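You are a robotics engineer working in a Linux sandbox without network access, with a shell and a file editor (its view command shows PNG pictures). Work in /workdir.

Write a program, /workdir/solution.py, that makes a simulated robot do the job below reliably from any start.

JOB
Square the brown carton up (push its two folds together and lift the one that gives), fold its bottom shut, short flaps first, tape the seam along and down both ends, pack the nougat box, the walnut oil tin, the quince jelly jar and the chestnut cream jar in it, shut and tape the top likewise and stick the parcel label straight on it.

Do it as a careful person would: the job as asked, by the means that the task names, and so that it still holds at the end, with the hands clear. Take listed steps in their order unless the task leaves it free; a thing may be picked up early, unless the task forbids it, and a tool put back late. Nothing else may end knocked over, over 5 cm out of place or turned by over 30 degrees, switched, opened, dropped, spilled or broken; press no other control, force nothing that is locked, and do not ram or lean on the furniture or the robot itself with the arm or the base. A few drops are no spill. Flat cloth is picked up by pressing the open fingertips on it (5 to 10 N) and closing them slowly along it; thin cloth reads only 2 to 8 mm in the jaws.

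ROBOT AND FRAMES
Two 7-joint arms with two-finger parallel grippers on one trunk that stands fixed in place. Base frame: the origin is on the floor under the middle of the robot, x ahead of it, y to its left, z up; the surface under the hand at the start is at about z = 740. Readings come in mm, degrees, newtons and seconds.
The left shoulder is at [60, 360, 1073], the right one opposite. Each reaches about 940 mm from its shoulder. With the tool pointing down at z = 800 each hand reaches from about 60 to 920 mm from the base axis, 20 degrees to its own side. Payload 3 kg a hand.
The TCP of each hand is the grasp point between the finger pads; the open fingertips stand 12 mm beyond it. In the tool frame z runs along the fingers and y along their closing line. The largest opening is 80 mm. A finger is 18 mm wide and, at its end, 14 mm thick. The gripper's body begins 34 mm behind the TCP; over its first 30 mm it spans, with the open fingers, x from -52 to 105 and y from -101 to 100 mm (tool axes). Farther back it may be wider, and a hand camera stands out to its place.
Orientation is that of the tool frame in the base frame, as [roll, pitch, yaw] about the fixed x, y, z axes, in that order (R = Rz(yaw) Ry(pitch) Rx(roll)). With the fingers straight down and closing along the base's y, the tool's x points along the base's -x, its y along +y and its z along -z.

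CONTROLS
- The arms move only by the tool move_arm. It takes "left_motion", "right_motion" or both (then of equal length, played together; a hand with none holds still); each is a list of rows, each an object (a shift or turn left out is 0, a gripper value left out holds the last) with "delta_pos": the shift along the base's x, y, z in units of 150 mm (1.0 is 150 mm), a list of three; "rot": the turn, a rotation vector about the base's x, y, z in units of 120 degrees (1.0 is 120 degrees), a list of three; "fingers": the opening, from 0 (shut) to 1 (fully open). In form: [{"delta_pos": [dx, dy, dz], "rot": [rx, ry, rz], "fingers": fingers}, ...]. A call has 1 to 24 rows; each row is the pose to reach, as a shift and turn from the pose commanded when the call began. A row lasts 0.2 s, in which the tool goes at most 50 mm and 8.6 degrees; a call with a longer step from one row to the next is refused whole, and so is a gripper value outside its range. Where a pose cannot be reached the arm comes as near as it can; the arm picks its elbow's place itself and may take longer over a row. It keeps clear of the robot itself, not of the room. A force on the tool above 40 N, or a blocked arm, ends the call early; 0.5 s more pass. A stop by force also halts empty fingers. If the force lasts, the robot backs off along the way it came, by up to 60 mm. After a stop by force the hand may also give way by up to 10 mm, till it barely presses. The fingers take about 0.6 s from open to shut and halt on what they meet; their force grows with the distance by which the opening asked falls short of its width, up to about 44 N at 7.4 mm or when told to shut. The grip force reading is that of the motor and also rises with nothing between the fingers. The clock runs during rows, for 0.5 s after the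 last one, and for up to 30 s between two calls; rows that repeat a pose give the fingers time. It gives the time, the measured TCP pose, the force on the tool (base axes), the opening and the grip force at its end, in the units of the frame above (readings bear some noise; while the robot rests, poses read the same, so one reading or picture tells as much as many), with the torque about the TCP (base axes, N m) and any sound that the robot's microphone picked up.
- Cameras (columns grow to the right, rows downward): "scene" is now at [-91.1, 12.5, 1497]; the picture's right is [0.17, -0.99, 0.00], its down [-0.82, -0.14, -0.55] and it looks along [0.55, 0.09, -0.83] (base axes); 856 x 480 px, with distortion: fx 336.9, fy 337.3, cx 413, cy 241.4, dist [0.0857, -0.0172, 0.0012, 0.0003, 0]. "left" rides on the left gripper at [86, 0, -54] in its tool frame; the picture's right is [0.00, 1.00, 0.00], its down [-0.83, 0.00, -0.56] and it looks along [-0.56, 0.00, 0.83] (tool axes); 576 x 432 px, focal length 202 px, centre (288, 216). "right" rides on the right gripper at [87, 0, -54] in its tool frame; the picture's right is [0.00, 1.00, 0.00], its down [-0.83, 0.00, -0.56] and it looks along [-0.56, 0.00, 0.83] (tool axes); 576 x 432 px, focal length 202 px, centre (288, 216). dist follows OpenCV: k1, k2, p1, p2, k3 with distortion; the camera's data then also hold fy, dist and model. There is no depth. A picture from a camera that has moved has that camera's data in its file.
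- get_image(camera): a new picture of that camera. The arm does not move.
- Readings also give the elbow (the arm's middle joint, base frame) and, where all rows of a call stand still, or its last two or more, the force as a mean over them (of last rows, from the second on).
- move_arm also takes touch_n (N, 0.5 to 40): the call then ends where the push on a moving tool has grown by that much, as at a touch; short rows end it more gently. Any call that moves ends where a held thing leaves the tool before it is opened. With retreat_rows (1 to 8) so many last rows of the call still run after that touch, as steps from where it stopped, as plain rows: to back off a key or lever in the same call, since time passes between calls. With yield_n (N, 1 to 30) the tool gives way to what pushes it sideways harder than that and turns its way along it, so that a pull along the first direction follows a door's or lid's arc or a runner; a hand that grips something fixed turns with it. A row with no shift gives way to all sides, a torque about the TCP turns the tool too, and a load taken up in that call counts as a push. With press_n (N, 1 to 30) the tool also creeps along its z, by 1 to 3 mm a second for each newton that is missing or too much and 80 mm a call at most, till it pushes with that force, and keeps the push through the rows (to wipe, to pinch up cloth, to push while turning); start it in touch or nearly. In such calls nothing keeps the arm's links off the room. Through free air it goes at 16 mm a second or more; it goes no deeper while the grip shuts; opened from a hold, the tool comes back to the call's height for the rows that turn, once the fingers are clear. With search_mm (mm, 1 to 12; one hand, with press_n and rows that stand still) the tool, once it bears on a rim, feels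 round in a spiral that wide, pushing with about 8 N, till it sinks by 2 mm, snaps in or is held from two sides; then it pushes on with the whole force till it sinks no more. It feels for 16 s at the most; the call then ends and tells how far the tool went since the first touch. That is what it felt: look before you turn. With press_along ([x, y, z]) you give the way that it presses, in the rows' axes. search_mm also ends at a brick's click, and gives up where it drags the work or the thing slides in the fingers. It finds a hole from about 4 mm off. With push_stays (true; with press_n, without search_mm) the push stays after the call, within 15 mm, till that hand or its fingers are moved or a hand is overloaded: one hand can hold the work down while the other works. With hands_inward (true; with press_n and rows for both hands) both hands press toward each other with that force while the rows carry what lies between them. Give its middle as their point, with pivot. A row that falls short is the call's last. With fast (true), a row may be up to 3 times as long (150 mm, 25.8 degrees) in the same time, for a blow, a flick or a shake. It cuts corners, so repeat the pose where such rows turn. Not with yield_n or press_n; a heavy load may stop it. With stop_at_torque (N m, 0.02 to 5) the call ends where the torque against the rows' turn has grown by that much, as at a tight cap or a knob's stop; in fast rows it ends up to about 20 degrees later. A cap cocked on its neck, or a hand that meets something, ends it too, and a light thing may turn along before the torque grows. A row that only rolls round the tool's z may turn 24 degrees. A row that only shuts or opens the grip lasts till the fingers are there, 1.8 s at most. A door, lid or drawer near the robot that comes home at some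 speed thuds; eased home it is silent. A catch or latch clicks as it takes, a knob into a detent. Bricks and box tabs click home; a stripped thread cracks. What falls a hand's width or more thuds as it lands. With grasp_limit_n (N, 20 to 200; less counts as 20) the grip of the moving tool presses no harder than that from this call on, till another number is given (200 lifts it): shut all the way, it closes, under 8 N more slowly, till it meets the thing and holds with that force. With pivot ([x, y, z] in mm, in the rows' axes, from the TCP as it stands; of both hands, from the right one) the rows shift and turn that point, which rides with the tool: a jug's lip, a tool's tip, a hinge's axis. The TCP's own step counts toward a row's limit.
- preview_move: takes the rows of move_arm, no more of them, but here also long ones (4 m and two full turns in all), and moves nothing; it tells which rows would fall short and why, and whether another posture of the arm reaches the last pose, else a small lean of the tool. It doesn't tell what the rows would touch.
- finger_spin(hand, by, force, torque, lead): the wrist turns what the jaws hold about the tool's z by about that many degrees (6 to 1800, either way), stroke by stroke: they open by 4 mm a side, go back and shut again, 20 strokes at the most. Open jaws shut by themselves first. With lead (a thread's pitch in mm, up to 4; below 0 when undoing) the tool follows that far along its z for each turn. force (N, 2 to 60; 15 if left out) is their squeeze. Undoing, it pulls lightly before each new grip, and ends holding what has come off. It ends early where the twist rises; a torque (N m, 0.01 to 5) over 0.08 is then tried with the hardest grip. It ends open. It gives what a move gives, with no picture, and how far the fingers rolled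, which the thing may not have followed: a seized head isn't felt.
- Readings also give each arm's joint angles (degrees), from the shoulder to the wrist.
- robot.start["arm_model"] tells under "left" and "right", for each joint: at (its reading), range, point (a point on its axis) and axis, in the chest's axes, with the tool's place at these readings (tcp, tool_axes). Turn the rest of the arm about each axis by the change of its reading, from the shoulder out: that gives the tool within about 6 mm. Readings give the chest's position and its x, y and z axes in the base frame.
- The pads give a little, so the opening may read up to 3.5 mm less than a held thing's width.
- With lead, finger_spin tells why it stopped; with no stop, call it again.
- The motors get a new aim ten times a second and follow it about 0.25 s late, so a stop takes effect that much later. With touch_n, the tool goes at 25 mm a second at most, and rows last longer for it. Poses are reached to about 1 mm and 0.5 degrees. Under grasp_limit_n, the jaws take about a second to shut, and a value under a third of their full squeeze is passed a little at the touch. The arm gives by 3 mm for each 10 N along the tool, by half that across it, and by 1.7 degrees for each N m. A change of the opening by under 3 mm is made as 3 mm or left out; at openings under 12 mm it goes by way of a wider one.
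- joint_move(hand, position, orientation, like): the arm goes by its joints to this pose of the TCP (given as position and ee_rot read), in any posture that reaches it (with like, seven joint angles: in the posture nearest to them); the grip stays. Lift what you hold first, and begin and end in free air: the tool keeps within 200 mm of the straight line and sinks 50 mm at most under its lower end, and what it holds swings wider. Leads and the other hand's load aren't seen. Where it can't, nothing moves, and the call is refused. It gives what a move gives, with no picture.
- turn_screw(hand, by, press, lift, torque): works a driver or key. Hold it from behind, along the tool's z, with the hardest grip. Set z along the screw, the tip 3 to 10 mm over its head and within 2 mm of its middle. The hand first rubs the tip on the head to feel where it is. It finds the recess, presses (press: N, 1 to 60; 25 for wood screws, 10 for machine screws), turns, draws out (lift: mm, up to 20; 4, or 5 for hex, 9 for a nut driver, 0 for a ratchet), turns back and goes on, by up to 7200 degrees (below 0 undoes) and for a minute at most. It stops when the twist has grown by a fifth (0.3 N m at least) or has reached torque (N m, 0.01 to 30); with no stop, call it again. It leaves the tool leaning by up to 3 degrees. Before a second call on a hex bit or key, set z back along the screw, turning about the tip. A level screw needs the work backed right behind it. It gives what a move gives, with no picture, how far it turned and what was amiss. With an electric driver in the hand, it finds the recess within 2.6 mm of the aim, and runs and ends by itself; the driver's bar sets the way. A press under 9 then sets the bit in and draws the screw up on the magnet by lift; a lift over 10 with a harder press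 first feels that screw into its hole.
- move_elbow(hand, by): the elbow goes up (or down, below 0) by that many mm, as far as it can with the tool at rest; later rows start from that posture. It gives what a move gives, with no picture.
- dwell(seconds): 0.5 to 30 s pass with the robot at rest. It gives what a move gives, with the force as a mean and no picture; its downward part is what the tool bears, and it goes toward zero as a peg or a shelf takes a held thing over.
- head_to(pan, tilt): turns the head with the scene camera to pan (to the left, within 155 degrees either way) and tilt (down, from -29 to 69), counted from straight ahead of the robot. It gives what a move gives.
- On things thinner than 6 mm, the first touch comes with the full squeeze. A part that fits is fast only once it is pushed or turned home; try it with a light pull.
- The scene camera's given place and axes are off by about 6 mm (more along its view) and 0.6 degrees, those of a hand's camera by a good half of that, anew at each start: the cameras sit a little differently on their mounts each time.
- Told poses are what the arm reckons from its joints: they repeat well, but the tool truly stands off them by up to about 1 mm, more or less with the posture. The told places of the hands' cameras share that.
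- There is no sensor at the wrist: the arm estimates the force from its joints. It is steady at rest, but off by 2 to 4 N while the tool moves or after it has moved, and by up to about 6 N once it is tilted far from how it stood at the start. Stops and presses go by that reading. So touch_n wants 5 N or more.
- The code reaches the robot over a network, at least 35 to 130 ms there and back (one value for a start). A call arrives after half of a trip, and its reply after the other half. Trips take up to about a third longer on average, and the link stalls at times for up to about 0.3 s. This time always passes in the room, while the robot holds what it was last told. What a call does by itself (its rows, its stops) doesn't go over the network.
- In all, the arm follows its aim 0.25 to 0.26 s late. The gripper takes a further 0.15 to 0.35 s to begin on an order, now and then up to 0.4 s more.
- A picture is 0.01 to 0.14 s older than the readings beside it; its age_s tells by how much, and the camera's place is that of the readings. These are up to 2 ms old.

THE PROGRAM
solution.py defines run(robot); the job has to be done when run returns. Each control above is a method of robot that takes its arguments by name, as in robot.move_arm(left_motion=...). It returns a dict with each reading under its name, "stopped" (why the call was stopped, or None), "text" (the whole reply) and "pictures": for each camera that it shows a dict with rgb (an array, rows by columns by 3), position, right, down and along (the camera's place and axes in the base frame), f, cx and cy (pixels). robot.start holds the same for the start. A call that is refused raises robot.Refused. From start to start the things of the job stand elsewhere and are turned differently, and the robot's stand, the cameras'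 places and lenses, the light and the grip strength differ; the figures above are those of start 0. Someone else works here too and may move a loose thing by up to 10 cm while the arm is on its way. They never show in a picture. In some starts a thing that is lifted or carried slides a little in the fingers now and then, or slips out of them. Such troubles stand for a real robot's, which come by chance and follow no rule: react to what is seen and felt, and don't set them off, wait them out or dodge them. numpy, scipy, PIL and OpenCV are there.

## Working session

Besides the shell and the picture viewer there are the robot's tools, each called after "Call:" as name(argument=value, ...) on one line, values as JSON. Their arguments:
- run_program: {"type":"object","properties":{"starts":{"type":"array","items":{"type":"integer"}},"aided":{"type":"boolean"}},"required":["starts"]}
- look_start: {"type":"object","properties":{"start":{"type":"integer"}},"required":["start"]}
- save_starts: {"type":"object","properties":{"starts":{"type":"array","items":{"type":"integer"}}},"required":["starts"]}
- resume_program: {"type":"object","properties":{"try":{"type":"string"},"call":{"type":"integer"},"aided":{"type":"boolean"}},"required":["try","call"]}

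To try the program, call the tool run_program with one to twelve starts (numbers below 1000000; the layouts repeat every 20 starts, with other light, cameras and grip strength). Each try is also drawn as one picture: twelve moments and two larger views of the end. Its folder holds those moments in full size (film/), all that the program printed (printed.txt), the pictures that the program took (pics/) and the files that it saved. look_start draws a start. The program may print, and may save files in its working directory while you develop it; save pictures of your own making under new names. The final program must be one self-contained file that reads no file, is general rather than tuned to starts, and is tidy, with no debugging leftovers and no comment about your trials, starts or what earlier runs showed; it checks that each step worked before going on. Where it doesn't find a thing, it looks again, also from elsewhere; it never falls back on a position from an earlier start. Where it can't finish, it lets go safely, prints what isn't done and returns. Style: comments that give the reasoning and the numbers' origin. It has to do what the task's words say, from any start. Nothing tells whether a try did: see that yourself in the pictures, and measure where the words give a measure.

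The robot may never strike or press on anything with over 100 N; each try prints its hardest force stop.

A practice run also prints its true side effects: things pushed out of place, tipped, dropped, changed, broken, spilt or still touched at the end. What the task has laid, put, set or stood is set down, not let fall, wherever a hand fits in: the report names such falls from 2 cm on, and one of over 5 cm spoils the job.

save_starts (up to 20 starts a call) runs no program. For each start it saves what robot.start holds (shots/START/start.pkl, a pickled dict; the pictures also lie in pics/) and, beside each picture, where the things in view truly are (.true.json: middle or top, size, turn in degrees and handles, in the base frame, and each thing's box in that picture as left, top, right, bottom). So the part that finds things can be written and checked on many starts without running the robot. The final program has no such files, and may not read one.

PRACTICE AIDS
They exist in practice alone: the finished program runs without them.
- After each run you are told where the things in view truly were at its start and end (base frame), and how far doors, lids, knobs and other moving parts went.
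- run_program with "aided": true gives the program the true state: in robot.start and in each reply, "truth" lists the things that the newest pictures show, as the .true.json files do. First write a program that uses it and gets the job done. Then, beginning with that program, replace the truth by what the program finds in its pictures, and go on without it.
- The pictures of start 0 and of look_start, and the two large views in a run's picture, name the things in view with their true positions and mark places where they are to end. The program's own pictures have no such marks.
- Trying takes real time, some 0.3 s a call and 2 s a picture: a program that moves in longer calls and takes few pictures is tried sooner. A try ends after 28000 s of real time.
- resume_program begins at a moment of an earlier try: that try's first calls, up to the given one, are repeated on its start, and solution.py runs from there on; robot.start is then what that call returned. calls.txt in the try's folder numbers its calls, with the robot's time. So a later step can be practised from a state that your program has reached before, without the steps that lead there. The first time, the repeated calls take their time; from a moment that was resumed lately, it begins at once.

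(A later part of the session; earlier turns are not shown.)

```bash
cd /workdir && ls && wc -l src/* dev/aid.py && cat src/a_motion.py
```

```text
__pycache__
dev
pics
runs
shots
solution.py
src
start0
v
  431 src/a_motion.py
  211 src/b_sight.py
  281 src/c_things.py
  796 src/d_job.py
   97 dev/aid.py
 1816 total
import re
from collections import namedtuple
from contextlib import suppress

import cv2
import numpy as np
from scipy.spatial.transform import Rotation

X, Y, Z = np.eye(3)
HANDS = ('left', 'right')
TABLE = 740.0                    # height of the table top
CLEAR = 1130.0                   # a hand travels at this height: over the open carton (995) and the leaflet (1005)


class Trouble(Exception):
    """A step did not go as planned."""


# ---------------------------------------------------------------------------------------------------- geometry
# A pose is a pair (position in mm, rotation matrix) in the base frame.

def vec(*values):
    return np.array(values, float)


def unit(v):
    return np.asarray(v, float) / np.linalg.norm(v)


def turn(axis, degrees):
    return Rotation.from_rotvec(unit(axis) * np.radians(degrees)).as_matrix()


def sind(degrees):
    return np.sin(np.radians(degrees))


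def cosd(degrees):
    return np.cos(np.radians(degrees))


def frame(z, x):
    """The rotation with this z axis whose x axis is as near to x as can be."""
    z = unit(z)
    x = unit(x - z * (x @ z))
    return np.column_stack([x, np.cross(z, x), z])


def leaning(camera, towards=X, degrees=0):
    """Fingers down with the camera on the given side, then the wrist tipped towards a direction."""
    return turn(np.cross(Z, towards), degrees) @ frame(-Z, camera)


def place(point, R, spot=(0, 0, 12)):
    """The pose that puts a spot of the hand (tool axes; by default the fingertips' end) on a point."""
    return point - R @ vec(*spot), R


def compose(outer, inner):
    return outer[0] + outer[1] @ inner[0], outer[1] @ inner[1]


def inverse(pose):
    return -pose[1].T @ pose[0], pose[1].T


def shifted(pose, by):
    return pose[0] + by, pose[1]


def at_height(pose, z):
    return vec(*pose[0][:2], z), pose[1]


def between(a, b, share):
    twist = Rotation.from_matrix(b[1] @ a[1].T).as_rotvec()
    return a[0] + share * (b[0] - a[0]), Rotation.from_rotvec(share * twist).as_matrix() @ a[1]


def subdivide(starts, ways, step, swing):
    """Cuts the hands' ways (equally long lists of poses) into rows of at most step mm and swing degrees."""
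    rows, last = {hand: [] for hand in ways}, dict(starts)
    for poses in zip(*ways.values()):
        count = 1
        for hand, pose in zip(ways, poses):
            angle = np.degrees(Rotation.from_matrix(pose[1] @ last[hand][1].T).magnitude())
            count = max(count, np.linalg.norm(pose[0] - last[hand][0]) / step, angle / swing)
        count = int(np.ceil(count))
        for hand, pose in zip(ways, poses):
            rows[hand] += [between(last[hand], pose, k / count) for k in range(1, count + 1)]
            last[hand] = pose
    return rows


def heading(degrees):
    return vec(cosd(degrees), sind(degrees), 0)


def bearing(v):
    return np.degrees(np.arctan2(v[1], v[0]))


def wrap(degrees, period=360):
    return (degrees + period / 2) % period - period / 2


def distance(a, b):
    return np.linalg.norm(a - b)


def level(point, z=TABLE):
    return vec(point[0], point[1], z)


class Block:
    """A box, given by its middle, its axes (columns) and its size along them."""

    def __init__(self, centre, size, axes=np.eye(3)):
        self.centre, self.axes, self.half = vec(*centre), axes, vec(*size) / 2
        self.foot, self.yaw = None, 0

    def put(self, foot, yaw):
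        """This box, given in a thing's own axes, with that thing standing on the table."""
        block = Block(turn(Z, yaw) @ self.centre + level(foot), 2 * self.half, turn(Z, yaw) @ self.axes)
        block.foot, block.yaw = level(foot), yaw
        return block

    def distance(self, points):
        over = np.abs((points - self.centre) @ self.axes) - self.half
        return np.linalg.norm(np.maximum(over, 0), axis=-1) + np.minimum(over.max(-1), 0)

    def points(self, spacing=np.inf):
        """A grid of points that fills the box; by default its corners."""
        steps = [np.linspace(-h, h, int(2 * h / spacing) + 2) for h in self.half]
        return np.stack(np.meshgrid(*steps, indexing='ij'), -1).reshape(-1, 3) @ self.axes.T + self.centre


def hand_points(opening):
    """The hand's shape in tool axes: fingers, body, the block at its back, the camera and its stalk."""
    parts = [((0, side * (opening / 2 + 7), -11), (18, 14, 46)) for side in (-1, 1)]
    parts += [((0, 0, -70), (40, 202, 72)), ((-36, 0, -63), (32, 60, 36)), ((88, 0, -63), (34, 44, 26)),
              ((45, 0, -75), (50, 20, 20))]
    return np.vstack([Block(centre, size).points(12) for centre, size in parts])


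def tip(R, opening=0, towards=-Z):
    """The spot at the fingers' end (18 by 14 mm each) that sticks out most in a direction."""
    d = R.T @ towards
    return vec(9, 14 + opening / 2, 0) * np.sign(d) * (np.abs(d) > 0.05) + Z * 12


# ------------------------------------------------------------------------------------------------------ motion

class Arm:
    """Kinematics of one arm, for many postures at once."""

    # Balls along the links, as (joint whose point starts the link, joint that ends it, radius); 7 is the TCP.
    LINKS = ((0, 2, 70), (3, 4, 62), (4, 6, 55), (6, 7, 45))

    def __init__(self, start, hand, things):
        model, chest = start['arm_model'][hand], vec(*start['chest position'])
        self.at, self.limits = np.radians(model['at']), np.radians(model['range'])
        self.points, self.tcp = np.array(model['point']) + chest, np.array(model['tcp']) + chest
        self.axes = np.array([unit(axis) for axis in model['axis']])
        self.tool, self.things = np.array(model['tool_axes']).T, things
        self.crosses = [np.cross(np.eye(3), axis) for axis in self.axes]

    def forward(self, q):
        """Joint points followed by the TCP, joint axes and tool rotation for each posture."""
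        R, t = np.tile(np.eye(3), (len(q), 1, 1)), np.zeros((len(q), 3))
        points, axes = [], []
        for point, axis, K, angle in zip(self.points, self.axes, self.crosses, (q - self.at).T[..., None, None]):
            points.append(R @ point + t)
            axes.append(R @ axis)
            R = R @ (np.eye(3) + np.sin(angle) * K + (1 - np.cos(angle)) * (K @ K))
            t = points[-1] - R @ point
        return np.stack(points + [R @ self.tcp + t], 1), np.stack(axes, 1), R @ self.tool

    def solve(self, q, pose, rounds):
        """Least joint motion to a pose, which is how the arm itself follows rows. Gives the miss in mm too."""
        for _ in range(rounds + 1):
            points, axes, tool = self.forward(q)
            twist = Rotation.from_matrix(pose[1] @ tool.transpose(0, 2, 1)).as_rotvec()
            error = np.c_[(pose[0] - points[:, 7]) / 300, twist]
            J = np.concatenate([np.cross(axes, points[:, 7:] - points[:, :7]) / 300, axes], 2)
            step = (J @ np.linalg.solve(J.transpose(0, 2, 1) @ J + 1e-4 * np.eye(6), error[..., None]))[..., 0]
            step *= np.minimum(1, 0.4 / (np.abs(step).max(1, keepdims=True) + 1e-9))
            q = np.clip(q + step, *self.limits.T)
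        return q, 300 * np.linalg.norm(error, axis=1)

    def balls(self, q):
        """Centres and radii of balls that cover the links and the hand's body."""
        points, _, tool = self.forward(q)
        centres = [points[:, a] + s * (points[:, b] - points[:, a]) * (0.65 if b == 7 else 1)
                   for a, b, _ in self.LINKS for s in (0, 0.25, 0.5, 0.75, 1)]
        centres += [points[:, 7] + tool @ vec(0, y, -65) for y in (-70, -35, 35, 70)]
        return np.stack(centres, 1), np.r_[np.repeat([r for _, _, r in self.LINKS], 5), [34] * 4]

    def obstacle(self, q):
        """The arm in these postures, as the other arm's obstacle."""
        centres, radii = self.balls(q)
        return [(balls, radii) for balls in centres]

    def ease(self, q, other):
        """How comfortable postures are: in degrees from the nearest joint limit, and in room (3 mm count as one)."""
        margin = np.degrees(np.minimum(q - self.limits[:, 0], self.limits[:, 1] - q))
        elbow = np.degrees(q[:, 3])                         # at 27 degrees the arm is stretched
        margin[:, 3] = np.minimum(margin[:, 3] + 3, (elbow - 33) / 2)
        centres, radii = self.balls(q)
        base = self.points[0]
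        column = np.linalg.norm(centres[:, 8:] - np.minimum(base, base + Z * (centres[:, 8:, 2:] - base[2])), axis=2)
        room = [(column - radii[8:] - 75).min(1),                       # the arm's own base
                (centres[:, :9, 2] - radii[:9]).min(1) - 900,           # elbow and forearm stay high
                (centres[:, 9:16, 2] - radii[9:16]).min(1) - TABLE - 20]
        room += [(thing.distance(centres[:, :14]) - radii[:14]).min(1) for thing in self.things.values()]
        if other is not None:                               # hand against hand is settled by each step's design
            gaps = np.linalg.norm(centres[:, :, None] - other[0], axis=3) - radii[:, None] - other[1]
            room += [gaps[:, :16].min((1, 2)), gaps[:, :, :16].min((1, 2))]
        return margin.min(1), np.min(room, 0) / 3

    def follow(self, q, rows, others):
        """The least ease (in joints, in room) of each start posture along the rows, and the postures on the way."""
        joints, room, trail = np.full(len(q), np.inf), np.full(len(q), np.inf), []
        for pose, other in zip(rows, others):
            before = q
            q, miss = self.solve(q, pose, 2)
            jump = np.degrees(np.abs(q - before).max(1))    # large near a singular posture
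            margin, gap = self.ease(q, other)
            joints, room = np.minimum.reduce([joints, margin, 40 - 20 * miss, 55 - jump]), np.minimum(room, gap)
            trail.append(q)
        return joints, room, np.stack(trail, 1)

    def postures(self, pose, now):
        """Many different postures that reach a pose."""
        seeds = np.random.default_rng(0).uniform(*self.limits.T, (200, 7))
        seeds[:, :3] *= (0.6, 0.7, 0.7)                     # the arm stays turned to the front, elbow on top
        q, miss = self.solve(np.vstack([now, seeds]), pose, 25)
        q = q[miss < 0.5]
        return q[np.unique(np.round(q / 0.2), axis=0, return_index=True)[1]]

    def within(self, pose, reach=740):
        """The pose, drawn in so that the wrist (207 mm behind the TCP) is no farther than that from the shoulder."""
        out = pose[0] - 207 * pose[1][:, 2] - self.points[0]
        excess = np.linalg.norm(out[:2]) - np.sqrt(reach ** 2 - out[2] ** 2)
        return shifted(pose, -unit(level(out, 0)) * max(0, excess))

    def hover(self, pose):
        """The pose at travelling height over a pose."""
        return self.within(at_height(pose, max(CLEAR, pose[0][2])))


class Rig:
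    """Both arms, moved by absolute poses."""

    def __init__(self, robot):
        self.robot, self.reply = robot, robot.start
        self.things = {}                                    # name: Block, for all that stands on the table
        self.arms = {hand: Arm(robot.start, hand, self.things) for hand in HANDS}
        self.aim = {hand: self.pose(hand) for hand in HANDS}          # rows count from the commanded pose
        self.sounds = []

    def pose(self, hand):
        angles = self.reply[hand + '_ee_rot']
        return vec(*self.reply[hand + '_position']), Rotation.from_euler('xyz', angles, degrees=True).as_matrix()

    def force(self, hand):
        return vec(*self.reply[hand + '_ft_force'])

    def width(self, hand):
        return self.reply[hand + '_gripper_width']

    def joints(self, hand):
        return np.radians([self.reply[hand + '_joint angles']])

    def call(self, control, **arguments):
        """Calls a control that moves; gives the reason why it ended early, if it did."""
        self.reply = getattr(self.robot, control)(**arguments)
        lines = self.reply['text'].split('\n')
        self.sounds += [word for line in lines if line.startswith('heard:') for word in re.findall(r'\w+', line)[1:]]
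        return self.reply['stopped'] or next((line for line in lines if 'out of reach' in line), None)

    def move(self, step=45, swing=8, fingers=None, **ways):
        """Moves one or both hands through poses (left=, right=: a pose or a list) at step mm per 0.2 s."""
        rows = subdivide(self.aim, {hand: way if isinstance(way, list) else [way] for hand, way in ways.items()},
                         step, swing)
        opening = {} if fingers is None else {'fingers': fingers / 80}
        for first in range(0, len(next(iter(rows.values()))), 24):
            stop = self.call('move_arm', **{hand + '_motion': [
                {'delta_pos': list((p - self.aim[hand][0]) / 150),
                 'rot': list(Rotation.from_matrix(R @ self.aim[hand][1].T).as_rotvec(degrees=True) / 120), **opening}
                for p, R in poses[first:first + 24]] for hand, poses in rows.items()})
            for hand, poses in rows.items():
                self.aim[hand] = self.pose(hand) if stop else poses[first:first + 24][-1]
            if stop:
                raise Trouble(stop)

    def slide(self, hand, by, step=45):
        self.move(step, **{hand: shifted(self.aim[hand], by)})

    def grip(self, hand, opening, newtons=200):
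        self.call('move_arm', grasp_limit_n=newtons, **{hand + '_motion': [{'fingers': opening / 80}]})
        return self.width(hand)

    def feel(self, hand, direction, newtons, farthest, stride=1.5):
        """Creeps on until the push has grown by so much; gives the way gone, or None if nothing was met.

        The force reading is only steady at rest, so the hand stops after each stride.
        """
        self.slide(hand, direction * stride)
        rest = self.force(hand)
        for gone in np.arange(2 * stride, farthest + 0.1, stride):
            self.slide(hand, direction * stride)
            if (rest - self.force(hand)) @ direction >= newtons:
                return gone
        return None

    def room(self, way, shape, but=None, also=()):
        """The least distance between a shape (points in tool axes) on a way and the things on the table."""
        points = np.vstack([shape @ R.T + p for p, R in subdivide({0: way[0]}, {0: way}, 20, 10)[0]])
        blocks = [thing for name, thing in self.things.items() if name != but] + list(also)
        return min(block.distance(points).min() for block in blocks)

    def rise(self, *hands):
        """Up to the travelling height: straight up at first; higher up the wrist may turn away from its limit."""
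        for hand in hands:
            arm, low = self.arms[hand], self.aim[hand]
            if low[0][2] < CLEAR - 5:
                free, (p, R) = arm.within(at_height(low, max(low[0][2], 940)), 790), arm.hover(low)
                ways = [subdivide(self.aim, {hand: [free, (p, turn(Z, a) @ R)]}, 45, 8)[hand] for a in (0, 25, -25)]
                self.move(**{hand: max(ways, key=lambda way: min(
                    3, arm.follow(self.joints(hand), way, [None] * len(way))[0][0]))})

    def plan(self, hand, rows, others, loaded=False):
        """Ways to begin these rows, best first, as (ease, rows that lead there or None, postures on the way)."""
        arm, now = self.arms[hand], self.joints(hand)
        q = arm.postures(rows[0], now)
        leads = [None] * len(q)
        up = arm.hover(self.aim[hand])
        middle = between(up, rows[0], 0.5)
        for via in (middle, (middle[0], turn(Z, 180) @ middle[1])):       # the wrist may turn either way round
            lead = subdivide(self.aim, {hand: [up, via, rows[0]]}, 60, 12)[hand]
            joints, room, trail = arm.follow(now, lead, [others[0]] * len(lead))
            if min(joints[0], room[0]) > 0:
                q, leads = np.vstack([q, trail[:, -1]]), leads + [[via, rows[0]]]
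        if not len(q):
            return []
        joints, room, trail = arm.follow(q, rows, others)
        ease = np.minimum(joints, room)
        awkward = np.abs(q[:, 2]) + np.abs(q[:, 4]) / 2      # the elbow or wrist is turned out to the side
        by_rows = np.array([lead is not None for lead in leads])          # gentler on a load than a joint move
        score = (np.minimum(joints, 20) + np.minimum(room, 12) - 4 * awkward - np.abs(q - now).sum(1) / 2
                 + by_rows * (12 if loaded else 1))
        return [(ease[k], leads[k], trail[k]) for k in np.argsort(-score) if ease[k] > 0]

    def rows_for(self, ways):
        """The ways from the travelling height on, cut into rows for planning."""
        ways = {hand: [self.arms[hand].hover(way[0])] + way for hand, way in ways.items()}
        return subdivide({hand: way[0] for hand, way in ways.items()}, ways, 60, 12)

    def standing_by(self, hand, count):
        """The other arm as it stands, as an obstacle for so many rows."""
        partner = HANDS[hand == 'left']
        return self.arms[partner].obstacle(self.joints(partner)) * count

    def choices(self, rows, loaded=False):
        """Each hand's plans for its rows, best first. Of two, the right arm chooses one that suits the left too."""
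        hand = max(rows)
        plans = self.plan(hand, rows[hand], self.standing_by(hand, len(rows[hand])), loaded)
        if len(rows) == 1 or not plans:
            return {hand: plans}
        pairs = []
        for plan in plans[:8]:
            left = self.plan('left', rows['left'], self.arms['right'].obstacle(plan[2]))
            pairs.append((min(plan[0], left[0][0] if left else 0), [plan], left))
            if pairs[-1][0] > 5:
                break
        _, right, left = max(pairs, key=lambda pair: pair[0])
        return {'right': right + plans, 'left': left}

    def ease(self, **ways):
        """How well the hands can follow these ways; 0 if they can't."""
        return min(plans[0][0] if plans else 0 for plans in self.choices(self.rows_for(ways)).values())

    def prepare(self, fingers=None, loaded=False, **ways):
        """Brings the hands over the start of their ways, in postures from which the whole ways can be followed."""
        self.rise(*ways)
        rows = self.rows_for(ways)
        for hand, plans in self.choices(rows, loaded).items():
            note('  plan', hand, *[(round(e), lead is not None, np.degrees(t[0]).round()) for e, lead, t in plans[:1]])
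            if not plans:
                raise Trouble(f'the {hand} arm has no posture for this step')
            self.bring(hand, rows[hand][0], plans, loaded)
            if fingers is not None and abs(self.width(hand) - fingers) > 1:
                self.grip(hand, fingers)

    def bring(self, hand, pose, plans, loaded):
        """Takes a hand to a pose by the first of these plans that the robot accepts."""
        for _, lead, trail in plans[:4] + [plan for plan in plans if plan[1]]:
            if lead:
                return self.move(step=25 if loaded else 45, **{hand: lead})
            if self.swing_to(hand, pose, trail[0]):
                return None
        arm = self.arms[hand]                               # from the posture of rest the joints find their way
        self.swing_to(hand, PARKED[hand], arm.solve(arm.at[None], PARKED[hand], 25)[0][0])
        if not any(self.swing_to(hand, pose, trail[0]) for _, _, trail in plans[:6]):
            raise Trouble(f'the {hand} arm finds no way to this step')

    def swing_to(self, hand, pose, q):
        """By the joints to a posture; False if the robot knows no way there."""
        angles = Rotation.from_matrix(pose[1]).as_euler('xyz', degrees=True)
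        try:
            stop = self.call('joint_move', hand=hand, position=list(pose[0]), orientation=list(angles),
                             like=list(np.degrees(q)))
        except self.robot.Refused:
            note('  refused')
            return False
        self.aim[hand] = self.pose(hand) if stop else pose
        if stop:
            raise Trouble(stop)
        return True

    def park(self, *hands):
        """Out of the way of the other arm and of the head's view."""
        self.rise(*hands)
        for hand in hands:
            if np.linalg.norm(self.aim[hand][0] - PARKED[hand][0]) > 5:
                self.prepare(**{hand: [PARKED[hand]]})


PARKED = {'left': (vec(390, 560, CLEAR), leaning(-X)), 'right': (vec(390, -620, CLEAR), leaning(-X))}
```

```bash
cd /workdir && cat src/b_sight.py src/c_things.py
```

```text
# ------------------------------------------------------------------------------------------------------- sight
# A thing is found by its outline: its shape is a list of convex parts (arrays of corners), its colour a box in
# (log red/green, log blue/green, log green), counted from the table's colour so that light and cast drop out.
# The last number says how far from the box a colour still counts in part.

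ANY = (-9, 9)
COLOURS = {
    'table': [((-0.08, 0.06), (-0.08, 0.1), (-0.45, 0.3), 0.2)],
    'card': [((0.25, 0.45), (-0.65, -0.3), ANY, 0.36), ((0.4, 0.62), (-1.4, -0.6), ANY, 0.36)],     # bare or taped
    'tape': [((0.42, 0.75), (-1.6, -0.8), ANY, 0.4)],
    'red': [((0.9, 2.5), (-0.6, 0.2), ANY, 0.7)],
    'red lid': [((0.9, 2.5), (-0.6, 0.2), (-1.1, 9), 0.7), ((0.3, 0.9), (-0.12, 0.2), (-0.3, 9), 0.2)],  # or glare
    'yellow': [((0.12, 0.32), (-1.1, -0.55), (-0.1, 9), 0.4)],
    'green': [((-0.9, -0.18), (-1.3, -0.35), ANY, 0.35)],
    'paper': [((0.0, 0.2), (-0.25, 0.0), (0.4, 9), 0.35)],
    'dark': [((-0.15, 0.12), (-0.15, 0.25), (-9, -0.65), 0.4)],
}


class View:
    """A picture, freed of distortion, with its camera."""

    def __init__(self, name, picture, told, error):
        self.name, self.told, self.error = name, told, error
        self.focal, self.centre = vec(picture['f'], picture.get('fy', picture['f'])), vec(picture['cx'], picture['cy'])
        rgb = np.asarray(picture['rgb'], np.float32)
        if 'dist' in picture:
            lens = np.array([[self.focal[0], 0, self.centre[0]], [0, self.focal[1], self.centre[1]], [0, 0, 1]])
            rgb = cv2.undistort(rgb, lens, vec(*picture['dist']))
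        self.clear = (rgb.max(2) > 0).astype(np.float32)
        logs = np.log(cv2.GaussianBlur(rgb, (0, 0), 0.7) + 4)
        self.tones = np.dstack([logs[..., 0] - logs[..., 1], logs[..., 2] - logs[..., 1], logs[..., 1]])
        self.rgb, self.masks = rgb, {}

    def camera(self, error=None):
        """The camera's place and axes, corrected by a shift (mm) and a turn (degrees) in its own axes."""
        error, (position, axes) = self.error if error is None else error, self.told
        return position + axes @ error[:3], axes @ Rotation.from_rotvec(error[3:], degrees=True).as_matrix()

    def project(self, points, error=None):
        position, axes = self.camera(error)
        seen = (points - position) @ axes
        return seen[..., :2] / np.maximum(seen[..., 2:], 10) * self.focal + self.centre - 0.5

    def hide(self, parts):
        """Marks what lies behind these parts of the robot as unknown."""
        position, axes = self.camera()
        for part in parts:
            if ((part - position) @ axes[:, 2]).min() > 20:
                cv2.fillConvexPoly(self.clear, cv2.convexHull(np.int32(self.project(part))), 0)

    def sample(self, image, pixels):
        return cv2.remap(image, pixels.astype(np.float32), None, cv2.INTER_LINEAR)

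    def table_tone(self):
        """The table is the coolest colour in the stretch that it covers wherever it stands."""
        pixels = self.project(Plan(vec(700, -100, TABLE), (200, 550), 10).points)
        tones = self.sample(self.tones, pixels)[self.sample(self.clear, pixels) > 0.99]
        tones = tones[tones[:, 2] > np.median(tones[:, 2]) - 0.4]
        warmth = tones[:, 0] - tones[:, 1]
        return np.median(tones[warmth < np.percentile(warmth, 40)], 0)

    def mask(self, colour):
        """How well each pixel fits a colour, from 0 to 1."""
        if colour not in self.masks:
            fits = []
            for *box, soft in COLOURS[colour]:
                low, high = np.float32(box).T
                off = np.linalg.norm(self.tones - np.clip(self.tones, low, high), axis=2)
                fits.append(np.clip(1 - off / soft, 0, 1))
            self.masks[colour] = np.max(fits, 0)
        return self.masks[colour]

    def edges(self, colour, pixels, parts, reach):
        """Where the picture has a colour's edge near the outline of projected parts.

        Gives the outline's points as mixes of the parts' corners, their outward normals, and how many pixels
        out the edge lies (nan where there is none).
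        """
        firsts = np.cumsum([0] + [len(part) for part in parts])
        filled, mixes, normals = np.zeros(self.clear.shape, np.uint8), [], []
        for first, last in zip(firsts, firsts[1:]):
            hull = first + cv2.convexHull(np.float32(pixels[first:last]), returnPoints=False)[:, 0]
            cv2.fillConvexPoly(filled, np.int32(np.round(pixels[hull] * 8)), 1, shift=3)
            for a, b in zip(hull, np.roll(hull, -1)):
                side = pixels[b] - pixels[a]
                count = min(int(np.linalg.norm(side) / 3 + 0.7), 60)
                for share in (np.arange(count) + 0.5) / max(count, 1):
                    mixes.append(np.zeros(len(pixels)))
                    mixes[-1][[a, b]] = 1 - share, share
                    normals.append(unit([side[1], -side[0]]))
        mixes, normals = np.reshape(mixes, (-1, len(pixels))), np.reshape(normals, (-1, 2))
        steps = np.arange(-reach - 2, reach + 2.1, 0.5)
        lines = (mixes @ pixels)[:, None] + normals[:, None] * steps[:, None]
        if not len(lines):
            return mixes, normals, np.zeros(0)
        outer = self.sample(filled, lines)[:, (steps >= 1.5) & (steps <= 3)].max(1) == 0
        use = outer & (self.sample(self.clear, lines).min(1) > 0.99)
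        profiles = self.sample(self.mask(colour), lines)[use]
        drop = profiles[:, :-8] - profiles[:, 8:]           # over 2 pixels to either side
        slope = np.maximum(profiles[:, 3:-5] - profiles[:, 5:-3], 0)
        best = np.argmax((drop + slope) * (1 - 0.4 * np.abs(steps[4:-4]) / reach), 1)
        weights = slope ** 2 * (np.abs(np.arange(drop.shape[1]) - best[:, None]) <= 4)
        offsets = weights @ steps[4:-4] / (weights.sum(1) + 1e-9)
        return mixes[use], normals[use], np.where(drop[np.arange(len(best)), best] > 0.35, offsets, np.nan)

    def agreement(self, colour, parts):
        """How many more pixels of this colour than of others the parts cover."""
        filled = np.zeros(self.clear.shape, np.uint8)
        for part in parts:
            cv2.fillConvexPoly(filled, cv2.convexHull(np.int32(np.round(self.project(part) * 8))), 1, shift=3)
        return ((2 * self.mask(colour) - 1) * self.clear)[filled > 0].sum()


class Plan:
    """A level grid round a point, on which pictures are laid out as seen from above."""

    def __init__(self, centre, reach, cell):
        xs, ys = (np.arange(-(r // cell), r // cell + 1) * cell for r in reach)
        self.points = centre + np.stack(np.meshgrid(xs, ys, [0], indexing='ij'), -1)[:, :, 0]
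        self.centre, self.cell = centre, cell

    def of(self, view, colour):
        """From -1 (not that colour) to 1, or 0 where the camera can't tell; and where it can."""
        pixels = view.project(self.points)
        clear = view.sample(view.clear, pixels)
        return (2 * view.sample(view.mask(colour), pixels) - 1) * clear, clear

    def shadow(self, view, parts):
        """The cells that parts cover as a camera sees them."""
        eye, cells = view.camera()[0], np.zeros(self.points.shape[:2], np.uint8)
        for part in parts:
            flat = eye + (part - eye) * ((self.centre[2] - eye[2]) / np.minimum(part[:, 2:] - eye[2], -20))
            corners = (flat - self.points[0, 0])[:, 1::-1] / self.cell
            cv2.fillConvexPoly(cells, cv2.convexHull(np.int32(np.round(corners * 8))), 1, shift=3)
        return cells


def put(parts, foot, yaw):
    """Parts given in a thing's own axes, with that thing standing at a place."""
    return [part @ turn(Z, yaw).T + level(foot) for part in parts]


def box(xs, ys, zs):
    return np.stack(np.meshgrid(xs, ys, zs, indexing='ij'), -1).reshape(-1, 3).astype(float)


def drum(x, y, radius, zs):
    return np.array([vec(x, y, z) + radius * heading(a) for z in zs for a in range(0, 360, 15)])


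def search(views, shape, around, reach, yaws, allowed=None):
    """The place and yaw near a point at which a shape ({colour: parts}) fits best, and how well (up to 1).

    The shape's outline is slid over the plan view: inside it the colour counts for, just outside against.
    """
    corners = np.vstack([part for parts in shape.values() for part in parts])
    size = np.linalg.norm(corners[:, :2], axis=1).max()
    cell, height = np.clip(size / 30, 2, 5), corners[:, 2].mean()
    span = cell * ((size + np.ptp(corners[:, 2]) + 25) // cell)
    reach = cell * (np.broadcast_to(reach, 2) // cell)
    small, large, spots = (Plan(level(around, TABLE + height), r, cell) for r in
                           ((span + 0.1,) * 2, reach + span + 0.1, reach + 0.1))
    plans = {(view, colour): large.of(view, colour) for view in views for colour in shape}
    veto = 0 if allowed is None else 9 * ~allowed(spots.points)
    best = (-np.inf, None, None)
    for yaw in yaws:
        score = seen = 0
        for (view, colour), (plan, clear) in plans.items():
            inside = small.shadow(view, put(shape[colour], around, yaw))
            rim = cv2.dilate(inside, np.ones((9, 9), np.uint8)) - inside
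            weights = np.float32(inside / inside.sum() - rim / max(rim.sum(), 1))
            score += cv2.matchTemplate(plan, weights, cv2.TM_CCORR)
            seen += cv2.matchTemplate(clear, np.abs(weights), cv2.TM_CCORR)
        score = score / np.maximum(seen, 2 * len(shape)) - veto
        if score.max() > best[0]:
            best = score.max(), level(spots.points[np.unravel_index(score.argmax(), score.shape)]), yaw
    return best[1], best[2], best[0]


def adjust(views, shape_of, start, doubt, errors_of=None, reaches=(8, 5, 3, 3)):
    """Draws a shape's outline onto the edges in the pictures by adjusting the numbers that it depends on.

    doubt says how far each number may be off. Gives the numbers and the share of the outline that was found.
    """
    def pixels_of(numbers):
        shape = shape_of(numbers)
        return shape, {(view, colour): view.project(np.vstack(parts), errors_of and errors_of(numbers, view))
                       for view in views for colour, parts in shape.items()}

    start, doubt = vec(*start), vec(*doubt)
    numbers, found = start.copy(), 0
    for reach in reaches:
        shape, pixels = pixels_of(numbers)
        nudged = [pixels_of(numbers + nudge)[1] for nudge in np.diag(doubt * 0.01)]
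        slopes, offsets = [], []
        for key, corners in pixels.items():
            mixes, normals, offset = key[0].edges(key[1], corners, shape[key[1]], reach)
            slopes.append(np.array([((mixes @ (n[key] - corners)) * normals).sum(1) * 100 for n in nudged]).T)
            offsets.append(offset)
        slopes, offsets = np.vstack(slopes), np.concatenate(offsets)
        seen, change = ~np.isnan(offsets), np.zeros(len(start))
        slopes, offsets, drift = slopes[seen], offsets[seen], (numbers - start) / doubt
        for scale in reach * vec(1, 0.5, 0.3, 0.2, 0.2):    # stray edges count less and less
            weighted = slopes.T / (1 + ((offsets - slopes @ change) / scale) ** 2) ** 2
            change = np.linalg.solve(weighted @ slopes + np.eye(len(start)), weighted @ offsets - drift)
        numbers += change * doubt
        found = np.sum(np.abs(offsets - slopes @ change) < 1.2) / max(len(seen), 12)
    return numbers, found


# ------------------------------------------------------------------------------------------------------ things
# Sizes are in mm, as measured on the things themselves. Heights count from the table.

CARD, FLAP = 3.5, 75.5           # the card's thickness and a flap's length
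HALF_LONG, HALF_SHORT = 110, 75  # half the carton's inside
SIDES = ('front', 'right', 'back', 'left')                  # the walls as the robot sees them; front and back are long


class Carton:
    """The carton as last seen: u runs along its seam to the right, v across it away from the robot.

    It lies on a long wall, its upper flaps towards the robot, or stands on its lower flaps, open or shut. skew is
    the angle between its walls (2 when flat); flaps are the upper flaps' angles, from 0 (upright) inward.
    """

    def __init__(self, foot, yaw, lying, shut_below=False, skew=90, flaps=(0, 0, 0, 0)):
        self.foot, self.yaw, self.lying, self.shut_below = level(foot), yaw, lying, shut_below
        self.skew, self.flaps = skew, vec(*flaps)
        self.u, self.v = heading(yaw), heading(yaw + 90)
        self.axes = np.column_stack([self.u, Z, -self.v] if lying else [self.u, self.v, Z])
        self.middle = self.foot + Z * (CARD + HALF_SHORT * sind(skew) if lying else 52.3 if shut_below else 126)
        self.top = self.middle + Z * (51 + CARD)            # the middle of the seam, once shut

    def but(self, **changes):
        names = ('foot', 'yaw', 'lying', 'shut_below', 'skew', 'flaps')
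        return Carton(**{**{name: getattr(self, name) for name in names}, **changes})

    def wall(self, side):
        """The middle of a wall's inner face, the way along it, its outward normal, half its length and height."""
        k, across = SIDES.index(side), self.axes @ heading(self.skew)
        sign = 1 if k < 2 else -1
        if k % 2:
            return (self.middle + sign * HALF_LONG * self.u, across, sign * np.cross(across, self.axes[:, 2]),
                    HALF_SHORT, 47)                         # a short flap shuts under the long ones
        return self.middle - sign * HALF_SHORT * across, self.u, -sign * self.axes[:, 1], HALF_LONG, 51

    def flap(self, side):
        return self.flaps[SIDES.index(side)]

    def on_flap(self, side, angle, length=FLAP, depth=CARD):
        """A point on the middle line of an upper flap, so far from its hinge and outside its inner face."""
        middle, _, out, _, height = self.wall(side)
        return middle + self.axes[:, 2] * (height + length * cosd(angle) + depth * sind(angle)) + out * (
            depth * cosd(angle) - length * sind(angle))

    def block(self):
        """The box that it fills."""
        points = np.vstack(self.shape()['card'])
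        return Block((points.max(0) + points.min(0)) / 2, np.ptp(points, axis=0)).put(self.foot, self.yaw)

    def parts(self):
        parts, up = [], self.axes[:, 2]
        for side, upper in zip(SIDES, self.flaps):
            middle, along, out, half, height = self.wall(side)
            parts.append(middle + box((-half, half), (0, CARD), (-height, height)) @ np.array([along, out, up]))
            for end, angle in ((up, upper), (-up, 90 * self.shut_below)):
                axes = np.array([along, out * cosd(angle) + end * sind(angle), end * cosd(angle) - out * sind(angle)])
                parts.append(middle + end * height + box((CARD - half, half - CARD), (0, CARD), (0, FLAP)) @ axes)
        return parts

    def shape(self):
        """Its looks in its own axes."""
        return {'card': [part - Z * TABLE for part in self.but(foot=(0, 0), yaw=0).parts()]}


# A kind of thing: the box that it fills, the yaws that it may have, and its looks.
Kind = namedtuple('Kind', 'body yaws shape')
LEAFLET, FEEDER, GUN = 'leaflet', 'label feeder', 'tape gun'
GOODS = NOUGAT, TIN, QUINCE, CHESTNUT = 'nougat box', 'walnut oil tin', 'quince jelly jar', 'chestnut cream jar'
LABEL_END, LABEL_HEIGHT = -71, 75                           # the label's free end on the feeder
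HUB = drum(37, 10, 36, (53, 54))                            # the tape gun's red hub
KINDS = {
    LEAFLET: Kind(Block((0, 33, 103), (422, 120, 305), turn(X, -31)), range(-120, -59, 3),
                  {'paper': [np.vstack([box((-211, 211), [-96], [3]), box((-211, 211), [59], [265])])]}),
    FEEDER: Kind(Block((0, 0, 37.5), (120, 143, 75)), range(-135, -44, 5),
                 {'paper': [box((-30, 30), (LABEL_END, LABEL_END + 90), (LABEL_HEIGHT - 0.3, LABEL_HEIGHT))],
                  'dark': [box((-60, 60), (-47, 71), (0, 74))]}),
    GUN: Kind(Block((0, 0, 29), (307, 125, 58)), range(-180, 180, 6),
              {'red': [box((-151, -22), (-28, -7), (12, 41)), HUB]}),
    NOUGAT: Kind(Block((0, 0, 17), (85, 45, 34)), range(0, 180, 6),
                 {'paper': [box((-42.5, 42.5), (-22.5, 22.5), (32, 34))]}),
    TIN: Kind(Block((0, 0, 33.5), (52, 36, 67)), range(0, 180, 10), {'green': [box((-25, 25), (-17, 17), (0, 56))]}),
    QUINCE: Kind(Block((0, 0, 31), (48, 48, 62)), [0], {'red lid': [drum(0, 0, 22.7, (49, 62))]}),
    CHESTNUT: Kind(Block((0, 0, 31), (48, 48, 62)), [0], {'yellow': [drum(0, 0, 22, (50, 62))]}),
}
CAMERAS = ('scene',) + HANDS


def outline(shape, numbers):
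    """A shape's first colour, which has the sharpest edges, for a thing at [x, y, yaw]."""
    colour = next(iter(shape))
    return {colour: put(shape[colour], numbers, numbers[2])}


def slipped(grip, numbers):
    """A grip on the gun (the hand's pose in the gun's axes) after a slide along it and up, and a swing."""
    return grip[0] + vec(numbers[0], 0, numbers[1]), turn(Y, numbers[2]) @ grip[1]


def camera_of(picture):
    return vec(*picture['position']), np.column_stack([picture[axis] for axis in ('right', 'down', 'along')])


class Eyes:
    """Finds things and keeps the rig's list of them up to date."""

    def __init__(self, rig):
        self.rig, self.things, self.table, self.views = rig, rig.things, None, []
        self.errors, self.table_tones, self.mounts = {name: np.zeros(6) for name in CAMERAS}, {}, {}
        for hand in HANDS:                                  # so that a hand sees in the same frame as it moves
            (p, R), (position, axes) = rig.pose(hand), camera_of(rig.reply['pictures'][hand])
            self.mounts[hand] = R.T @ (position - p), R.T @ axes

    def view(self, name):
        rig = self.rig
        rig.call('dwell', seconds=0.5)                      # a picture is up to 0.14 s old: the arm must have settled
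        picture = rig.robot.get_image(camera=name)['pictures'][name]
        told = camera_of(picture)
        if name in HANDS:
            p, R = rig.aim[name] = rig.pose(name)
            told = p + R @ self.mounts[name][0], R @ self.mounts[name][1]
        view = View(name, picture, told, self.errors[name])
        for hand in HANDS:
            if hand == name:                                # the fingers begin at row 268, the body at row 365
                gap = max(0, int(0.85 * rig.width(hand)) - 8)
                view.clear[365:] = view.clear[268:, :288 - gap] = view.clear[268:, 288 + gap:] = 0
                continue
            centres, radii = rig.arms[hand].balls(rig.joints(hand))
            view.hide([centre + box(*[(-r, r)] * 3) * 0.9 for centre, r in zip(centres[0], radii)])
            view.hide([rig.arms[hand].points[0] + box((-90, 90), (-80, 80), (-330, 0))])
        view.tones -= np.float32(self.table_tones.setdefault(name, view.table_tone()))
        return view

    def glance(self, hand, point, camera):
        """A view with the fingers down over a point and the camera on the given side; none if there is no way."""
        pose = self.rig.arms[hand].within((point, leaning(camera)), 770)
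        if self.rig.room([at_height(pose, CLEAR), pose], hand_points(80)) < 15 or not self.rig.ease(**{hand: [pose]}):
            return []
        self.rig.prepare(fingers=80, **{hand: [pose]})
        self.rig.move(**{hand: pose})
        return [self.view(hand)]

    def overview(self, point, spread=300):
        """Views from the head and from a hand on either side of a point."""
        self.rig.rise(*HANDS)
        for hand, side in (('right', -1), ('left', 1)):
            spot = vec(max(point[0] - 70, 400), point[1] + side * spread, CLEAR)
            self.rig.prepare(**{hand: [self.rig.arms[hand].within((spot, leaning(-X)))]})
        self.views = [self.view(name) for name in CAMERAS]
        return self.views

    def spot(self, name, views, near=None, reach=130):
        """Looks for a thing in these views, near a place or all over the table; True if it is there."""
        kind = KINDS[name]
        others = [thing for other, thing in self.things.items() if other != name]

        def allowed(points):
            feet = points * (1, 1, 0) + Z * (TABLE + 5)
            return (self.table.distance(feet) < 0) & np.all([thing.distance(feet) > 10 for thing in others], 0)

        around, reach = (self.table.foot, self.table.half[:2]) if near is None else (near, reach)
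        foot, yaw, score = search(views, kind.shape, around, reach, kind.yaws, allowed)
        numbers, found = adjust(views, lambda n: outline(kind.shape, n), [*foot[:2], yaw], [10, 10, 6])
        note('  spot', name, numbers, round(score, 2), round(found, 2), *versus(self, name, numbers))
        if score > 0.3:
            self.things[name] = kind.body.put(numbers, numbers[2])
        return score > 0.3

    def find(self, name, views):
        """Finds a thing in these views, else in others from all along the table."""
        if name in self.things and self.spot(name, views, self.things[name].foot) or self.spot(name, views):
            return self.things[name]
        for y in (150, -450, -150):
            if self.spot(name, self.overview(vec(self.table.foot[0] - 150, y), 200)):
                return self.things[name]
        raise Trouble(f'the {name} is nowhere to be seen')

    def fit_carton(self, views, guesses, reach, yaws):
        """The carton that explains the views best, starting from these guesses, and how much of it was found."""
        fits = [(search(views, guess.shape(), guess.foot, reach, guess.yaw + yaws), guess) for guess in guesses]
        (foot, yaw, score), carton = max(fits, key=lambda fit: fit[0][2])
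        carton, expected = carton.but(foot=foot, yaw=yaw), carton.flaps

        def carton_at(n):
            return carton.but(foot=n, yaw=n[2], skew=n[3], flaps=n[4:])

        def merit(k, angle):                                # a flap that hides in the outline stays as expected
            parts = carton.but(flaps=np.where(np.arange(4) == k, angle, carton.flaps)).parts()
            return sum(view.agreement('card', parts) for view in views) - 0.7 * abs(angle - expected[k])

        for flap_doubt in (2, 6):
            numbers, found = adjust(views, lambda n: {'card': carton_at(n).parts()},
                                    [*carton.foot[:2], carton.yaw, carton.skew, *carton.flaps],
                                    [10, 10, 4, 4] + [flap_doubt] * 4)
            carton = carton_at(numbers)
            for k in range(4 * (not carton.lying and flap_doubt == 2)):
                carton.flaps[k] = max([carton.flaps[k], *range(-90, 91, 6)], key=lambda angle: merit(k, angle))
        note('  carton', numbers, round(score, 2), round(found, 2), *versus(self, 'carton', carton))
        return carton, min(score, found)

    def carton(self, *guesses):
        """The carton as it stands now; the guesses say how it may stand."""
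        for spread, reach, swing in ((300, 130, 20), (220, 300, 44), (380, 300, 44)):
            views = self.overview(guesses[0].foot, spread)
            carton, quality = self.fit_carton(views, guesses, reach, np.arange(-swing, swing + 1, 4))
            if quality > 0.5:
                return carton
        raise Trouble('the carton does not look as it should')

    def gun_in_hand(self, grip):
        """How far the gun has slid (along it, up) and swung in the right hand's grip, from its hub's outline."""
        view, hand = self.view('right'), self.rig.aim['right']

        def hub(numbers):
            p, R = compose(hand, inverse(slipped(grip, numbers)))
            return {'red': [HUB @ R.T + p]}

        numbers, found = adjust([view], hub, [0, 0, 0], [4, 1, 6], reaches=(40, 24, 12, 6, 4))
        note('  hub', numbers, round(found, 2))
        if found < 0.3:
            raise Trouble('the tape gun does not sit in the hand as it should')
        return numbers

    def tape_share(self, carton, end):
        """How much of the seam's half towards an end (1: right, -1: left), and of the wall there, shows tape."""
        shares = []
        for middle, along, normal, lengths in ((carton.top, carton.u * end, Z, range(10, 105, 5)),
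                                               (carton.top + carton.u * end * 113.5, -Z, carton.u * end, range(8, 36, 3))):
            points = np.array([[middle + along * s + carton.v * w for w in (-50, -9, 9, 50)] for s in lengths])
            seen = []
            for view in self.views:
                pixels = view.project(points)
                if unit(view.camera()[0] - middle) @ normal > 0.25:
                    blue = view.sample(view.tones[..., 1], pixels)      # tape is much less blue than the card beside it
                    less = blue[:, [0, 3]].mean(1) - blue[:, 1:3].mean(1)
                    seen.append((less > 0.18) & (view.sample(view.clear, pixels).min(1) > 0.99))
                    note('    tape', end, view.name, normal[2], np.round(np.percentile(less, [10, 50, 90]) * 100))
            shares.append(np.any(seen, 0).mean() if seen else 0)
        return shares

    def survey(self):
        """Finds everything and learns from that how the cameras sit on their mounts; gives the flat carton."""
        self.rig.park(*HANDS)
        self.rig.call('head_to', pan=-12, tilt=52)          # at the middle of the arms' common reach
        views = [self.view(name) for name in CAMERAS]
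        middle = search(views, {'table': [box((-360, 360), (-700, 700), (-1, 0))]}, vec(700, -200), 300, [0])[0]
        self.table = Block((0, 0, 0), (720, 1400, 2000)).put(middle, 0)
        guess = Carton(middle - X * 180, -90, lying=True, skew=2)
        flat, quality = self.fit_carton(views, [guess], 300, np.arange(-44, 45, 4))
        flat = flat if quality > 0.5 else self.carton(guess)
        for name in KINDS:
            self.find(name, views)
        # Views with the wrist turned three ways, far and near, tell a shift of a camera from a turn.
        marks = [FEEDER, NOUGAT, GUN]
        feeder, nougat, gun = (self.things[name].foot for name in marks)
        for hand, far, near in (('right', flat.foot, [gun]), ('left', (flat.foot + feeder) / 2, [feeder, nougat])):
            self.rig.park(HANDS[hand == 'left'])
            for camera in (-X, Y, -Y):
                views += self.glance(hand, level(far, 1000), camera)
            for point in near:
                views += self.glance(hand, level(point, 900), -X)
        shapes = [flat.but(skew=2, flaps=[0] * 4).shape()] + [KINDS[name].shape for name in marks]

        def scene(n):
            parts = {}
            for shape, numbers in zip(shapes, n[18:].reshape(-1, 3)):
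                for colour, more in outline(shape, numbers).items():
                    parts[colour] = parts.get(colour, []) + more
            return parts

        places = [(*thing.foot[:2], thing.yaw) for thing in [flat] + [self.things[name] for name in marks]]
        doubts = np.repeat([7, 0.6, 3.5, 0.35, 3.5, 0.35], 3)             # the mounts' stated errors
        numbers, found = adjust(views, scene, np.r_[np.zeros(18), np.ravel(places)], np.r_[doubts, [15, 15, 4] * 4],
                                lambda n, view: n[6 * CAMERAS.index(view.name):][:6], (14, 10, 6, 4, 3, 3))
        note('calibrated', numbers[:18], round(found, 2))
        for name, error in zip(CAMERAS, numbers[:18].reshape(3, 6)):
            self.errors[name][:] = error
        for name in KINDS:
            self.spot(name, views, self.things[name].foot, 40)
        return Carton(numbers[18:], numbers[20], lying=True, skew=2)
```

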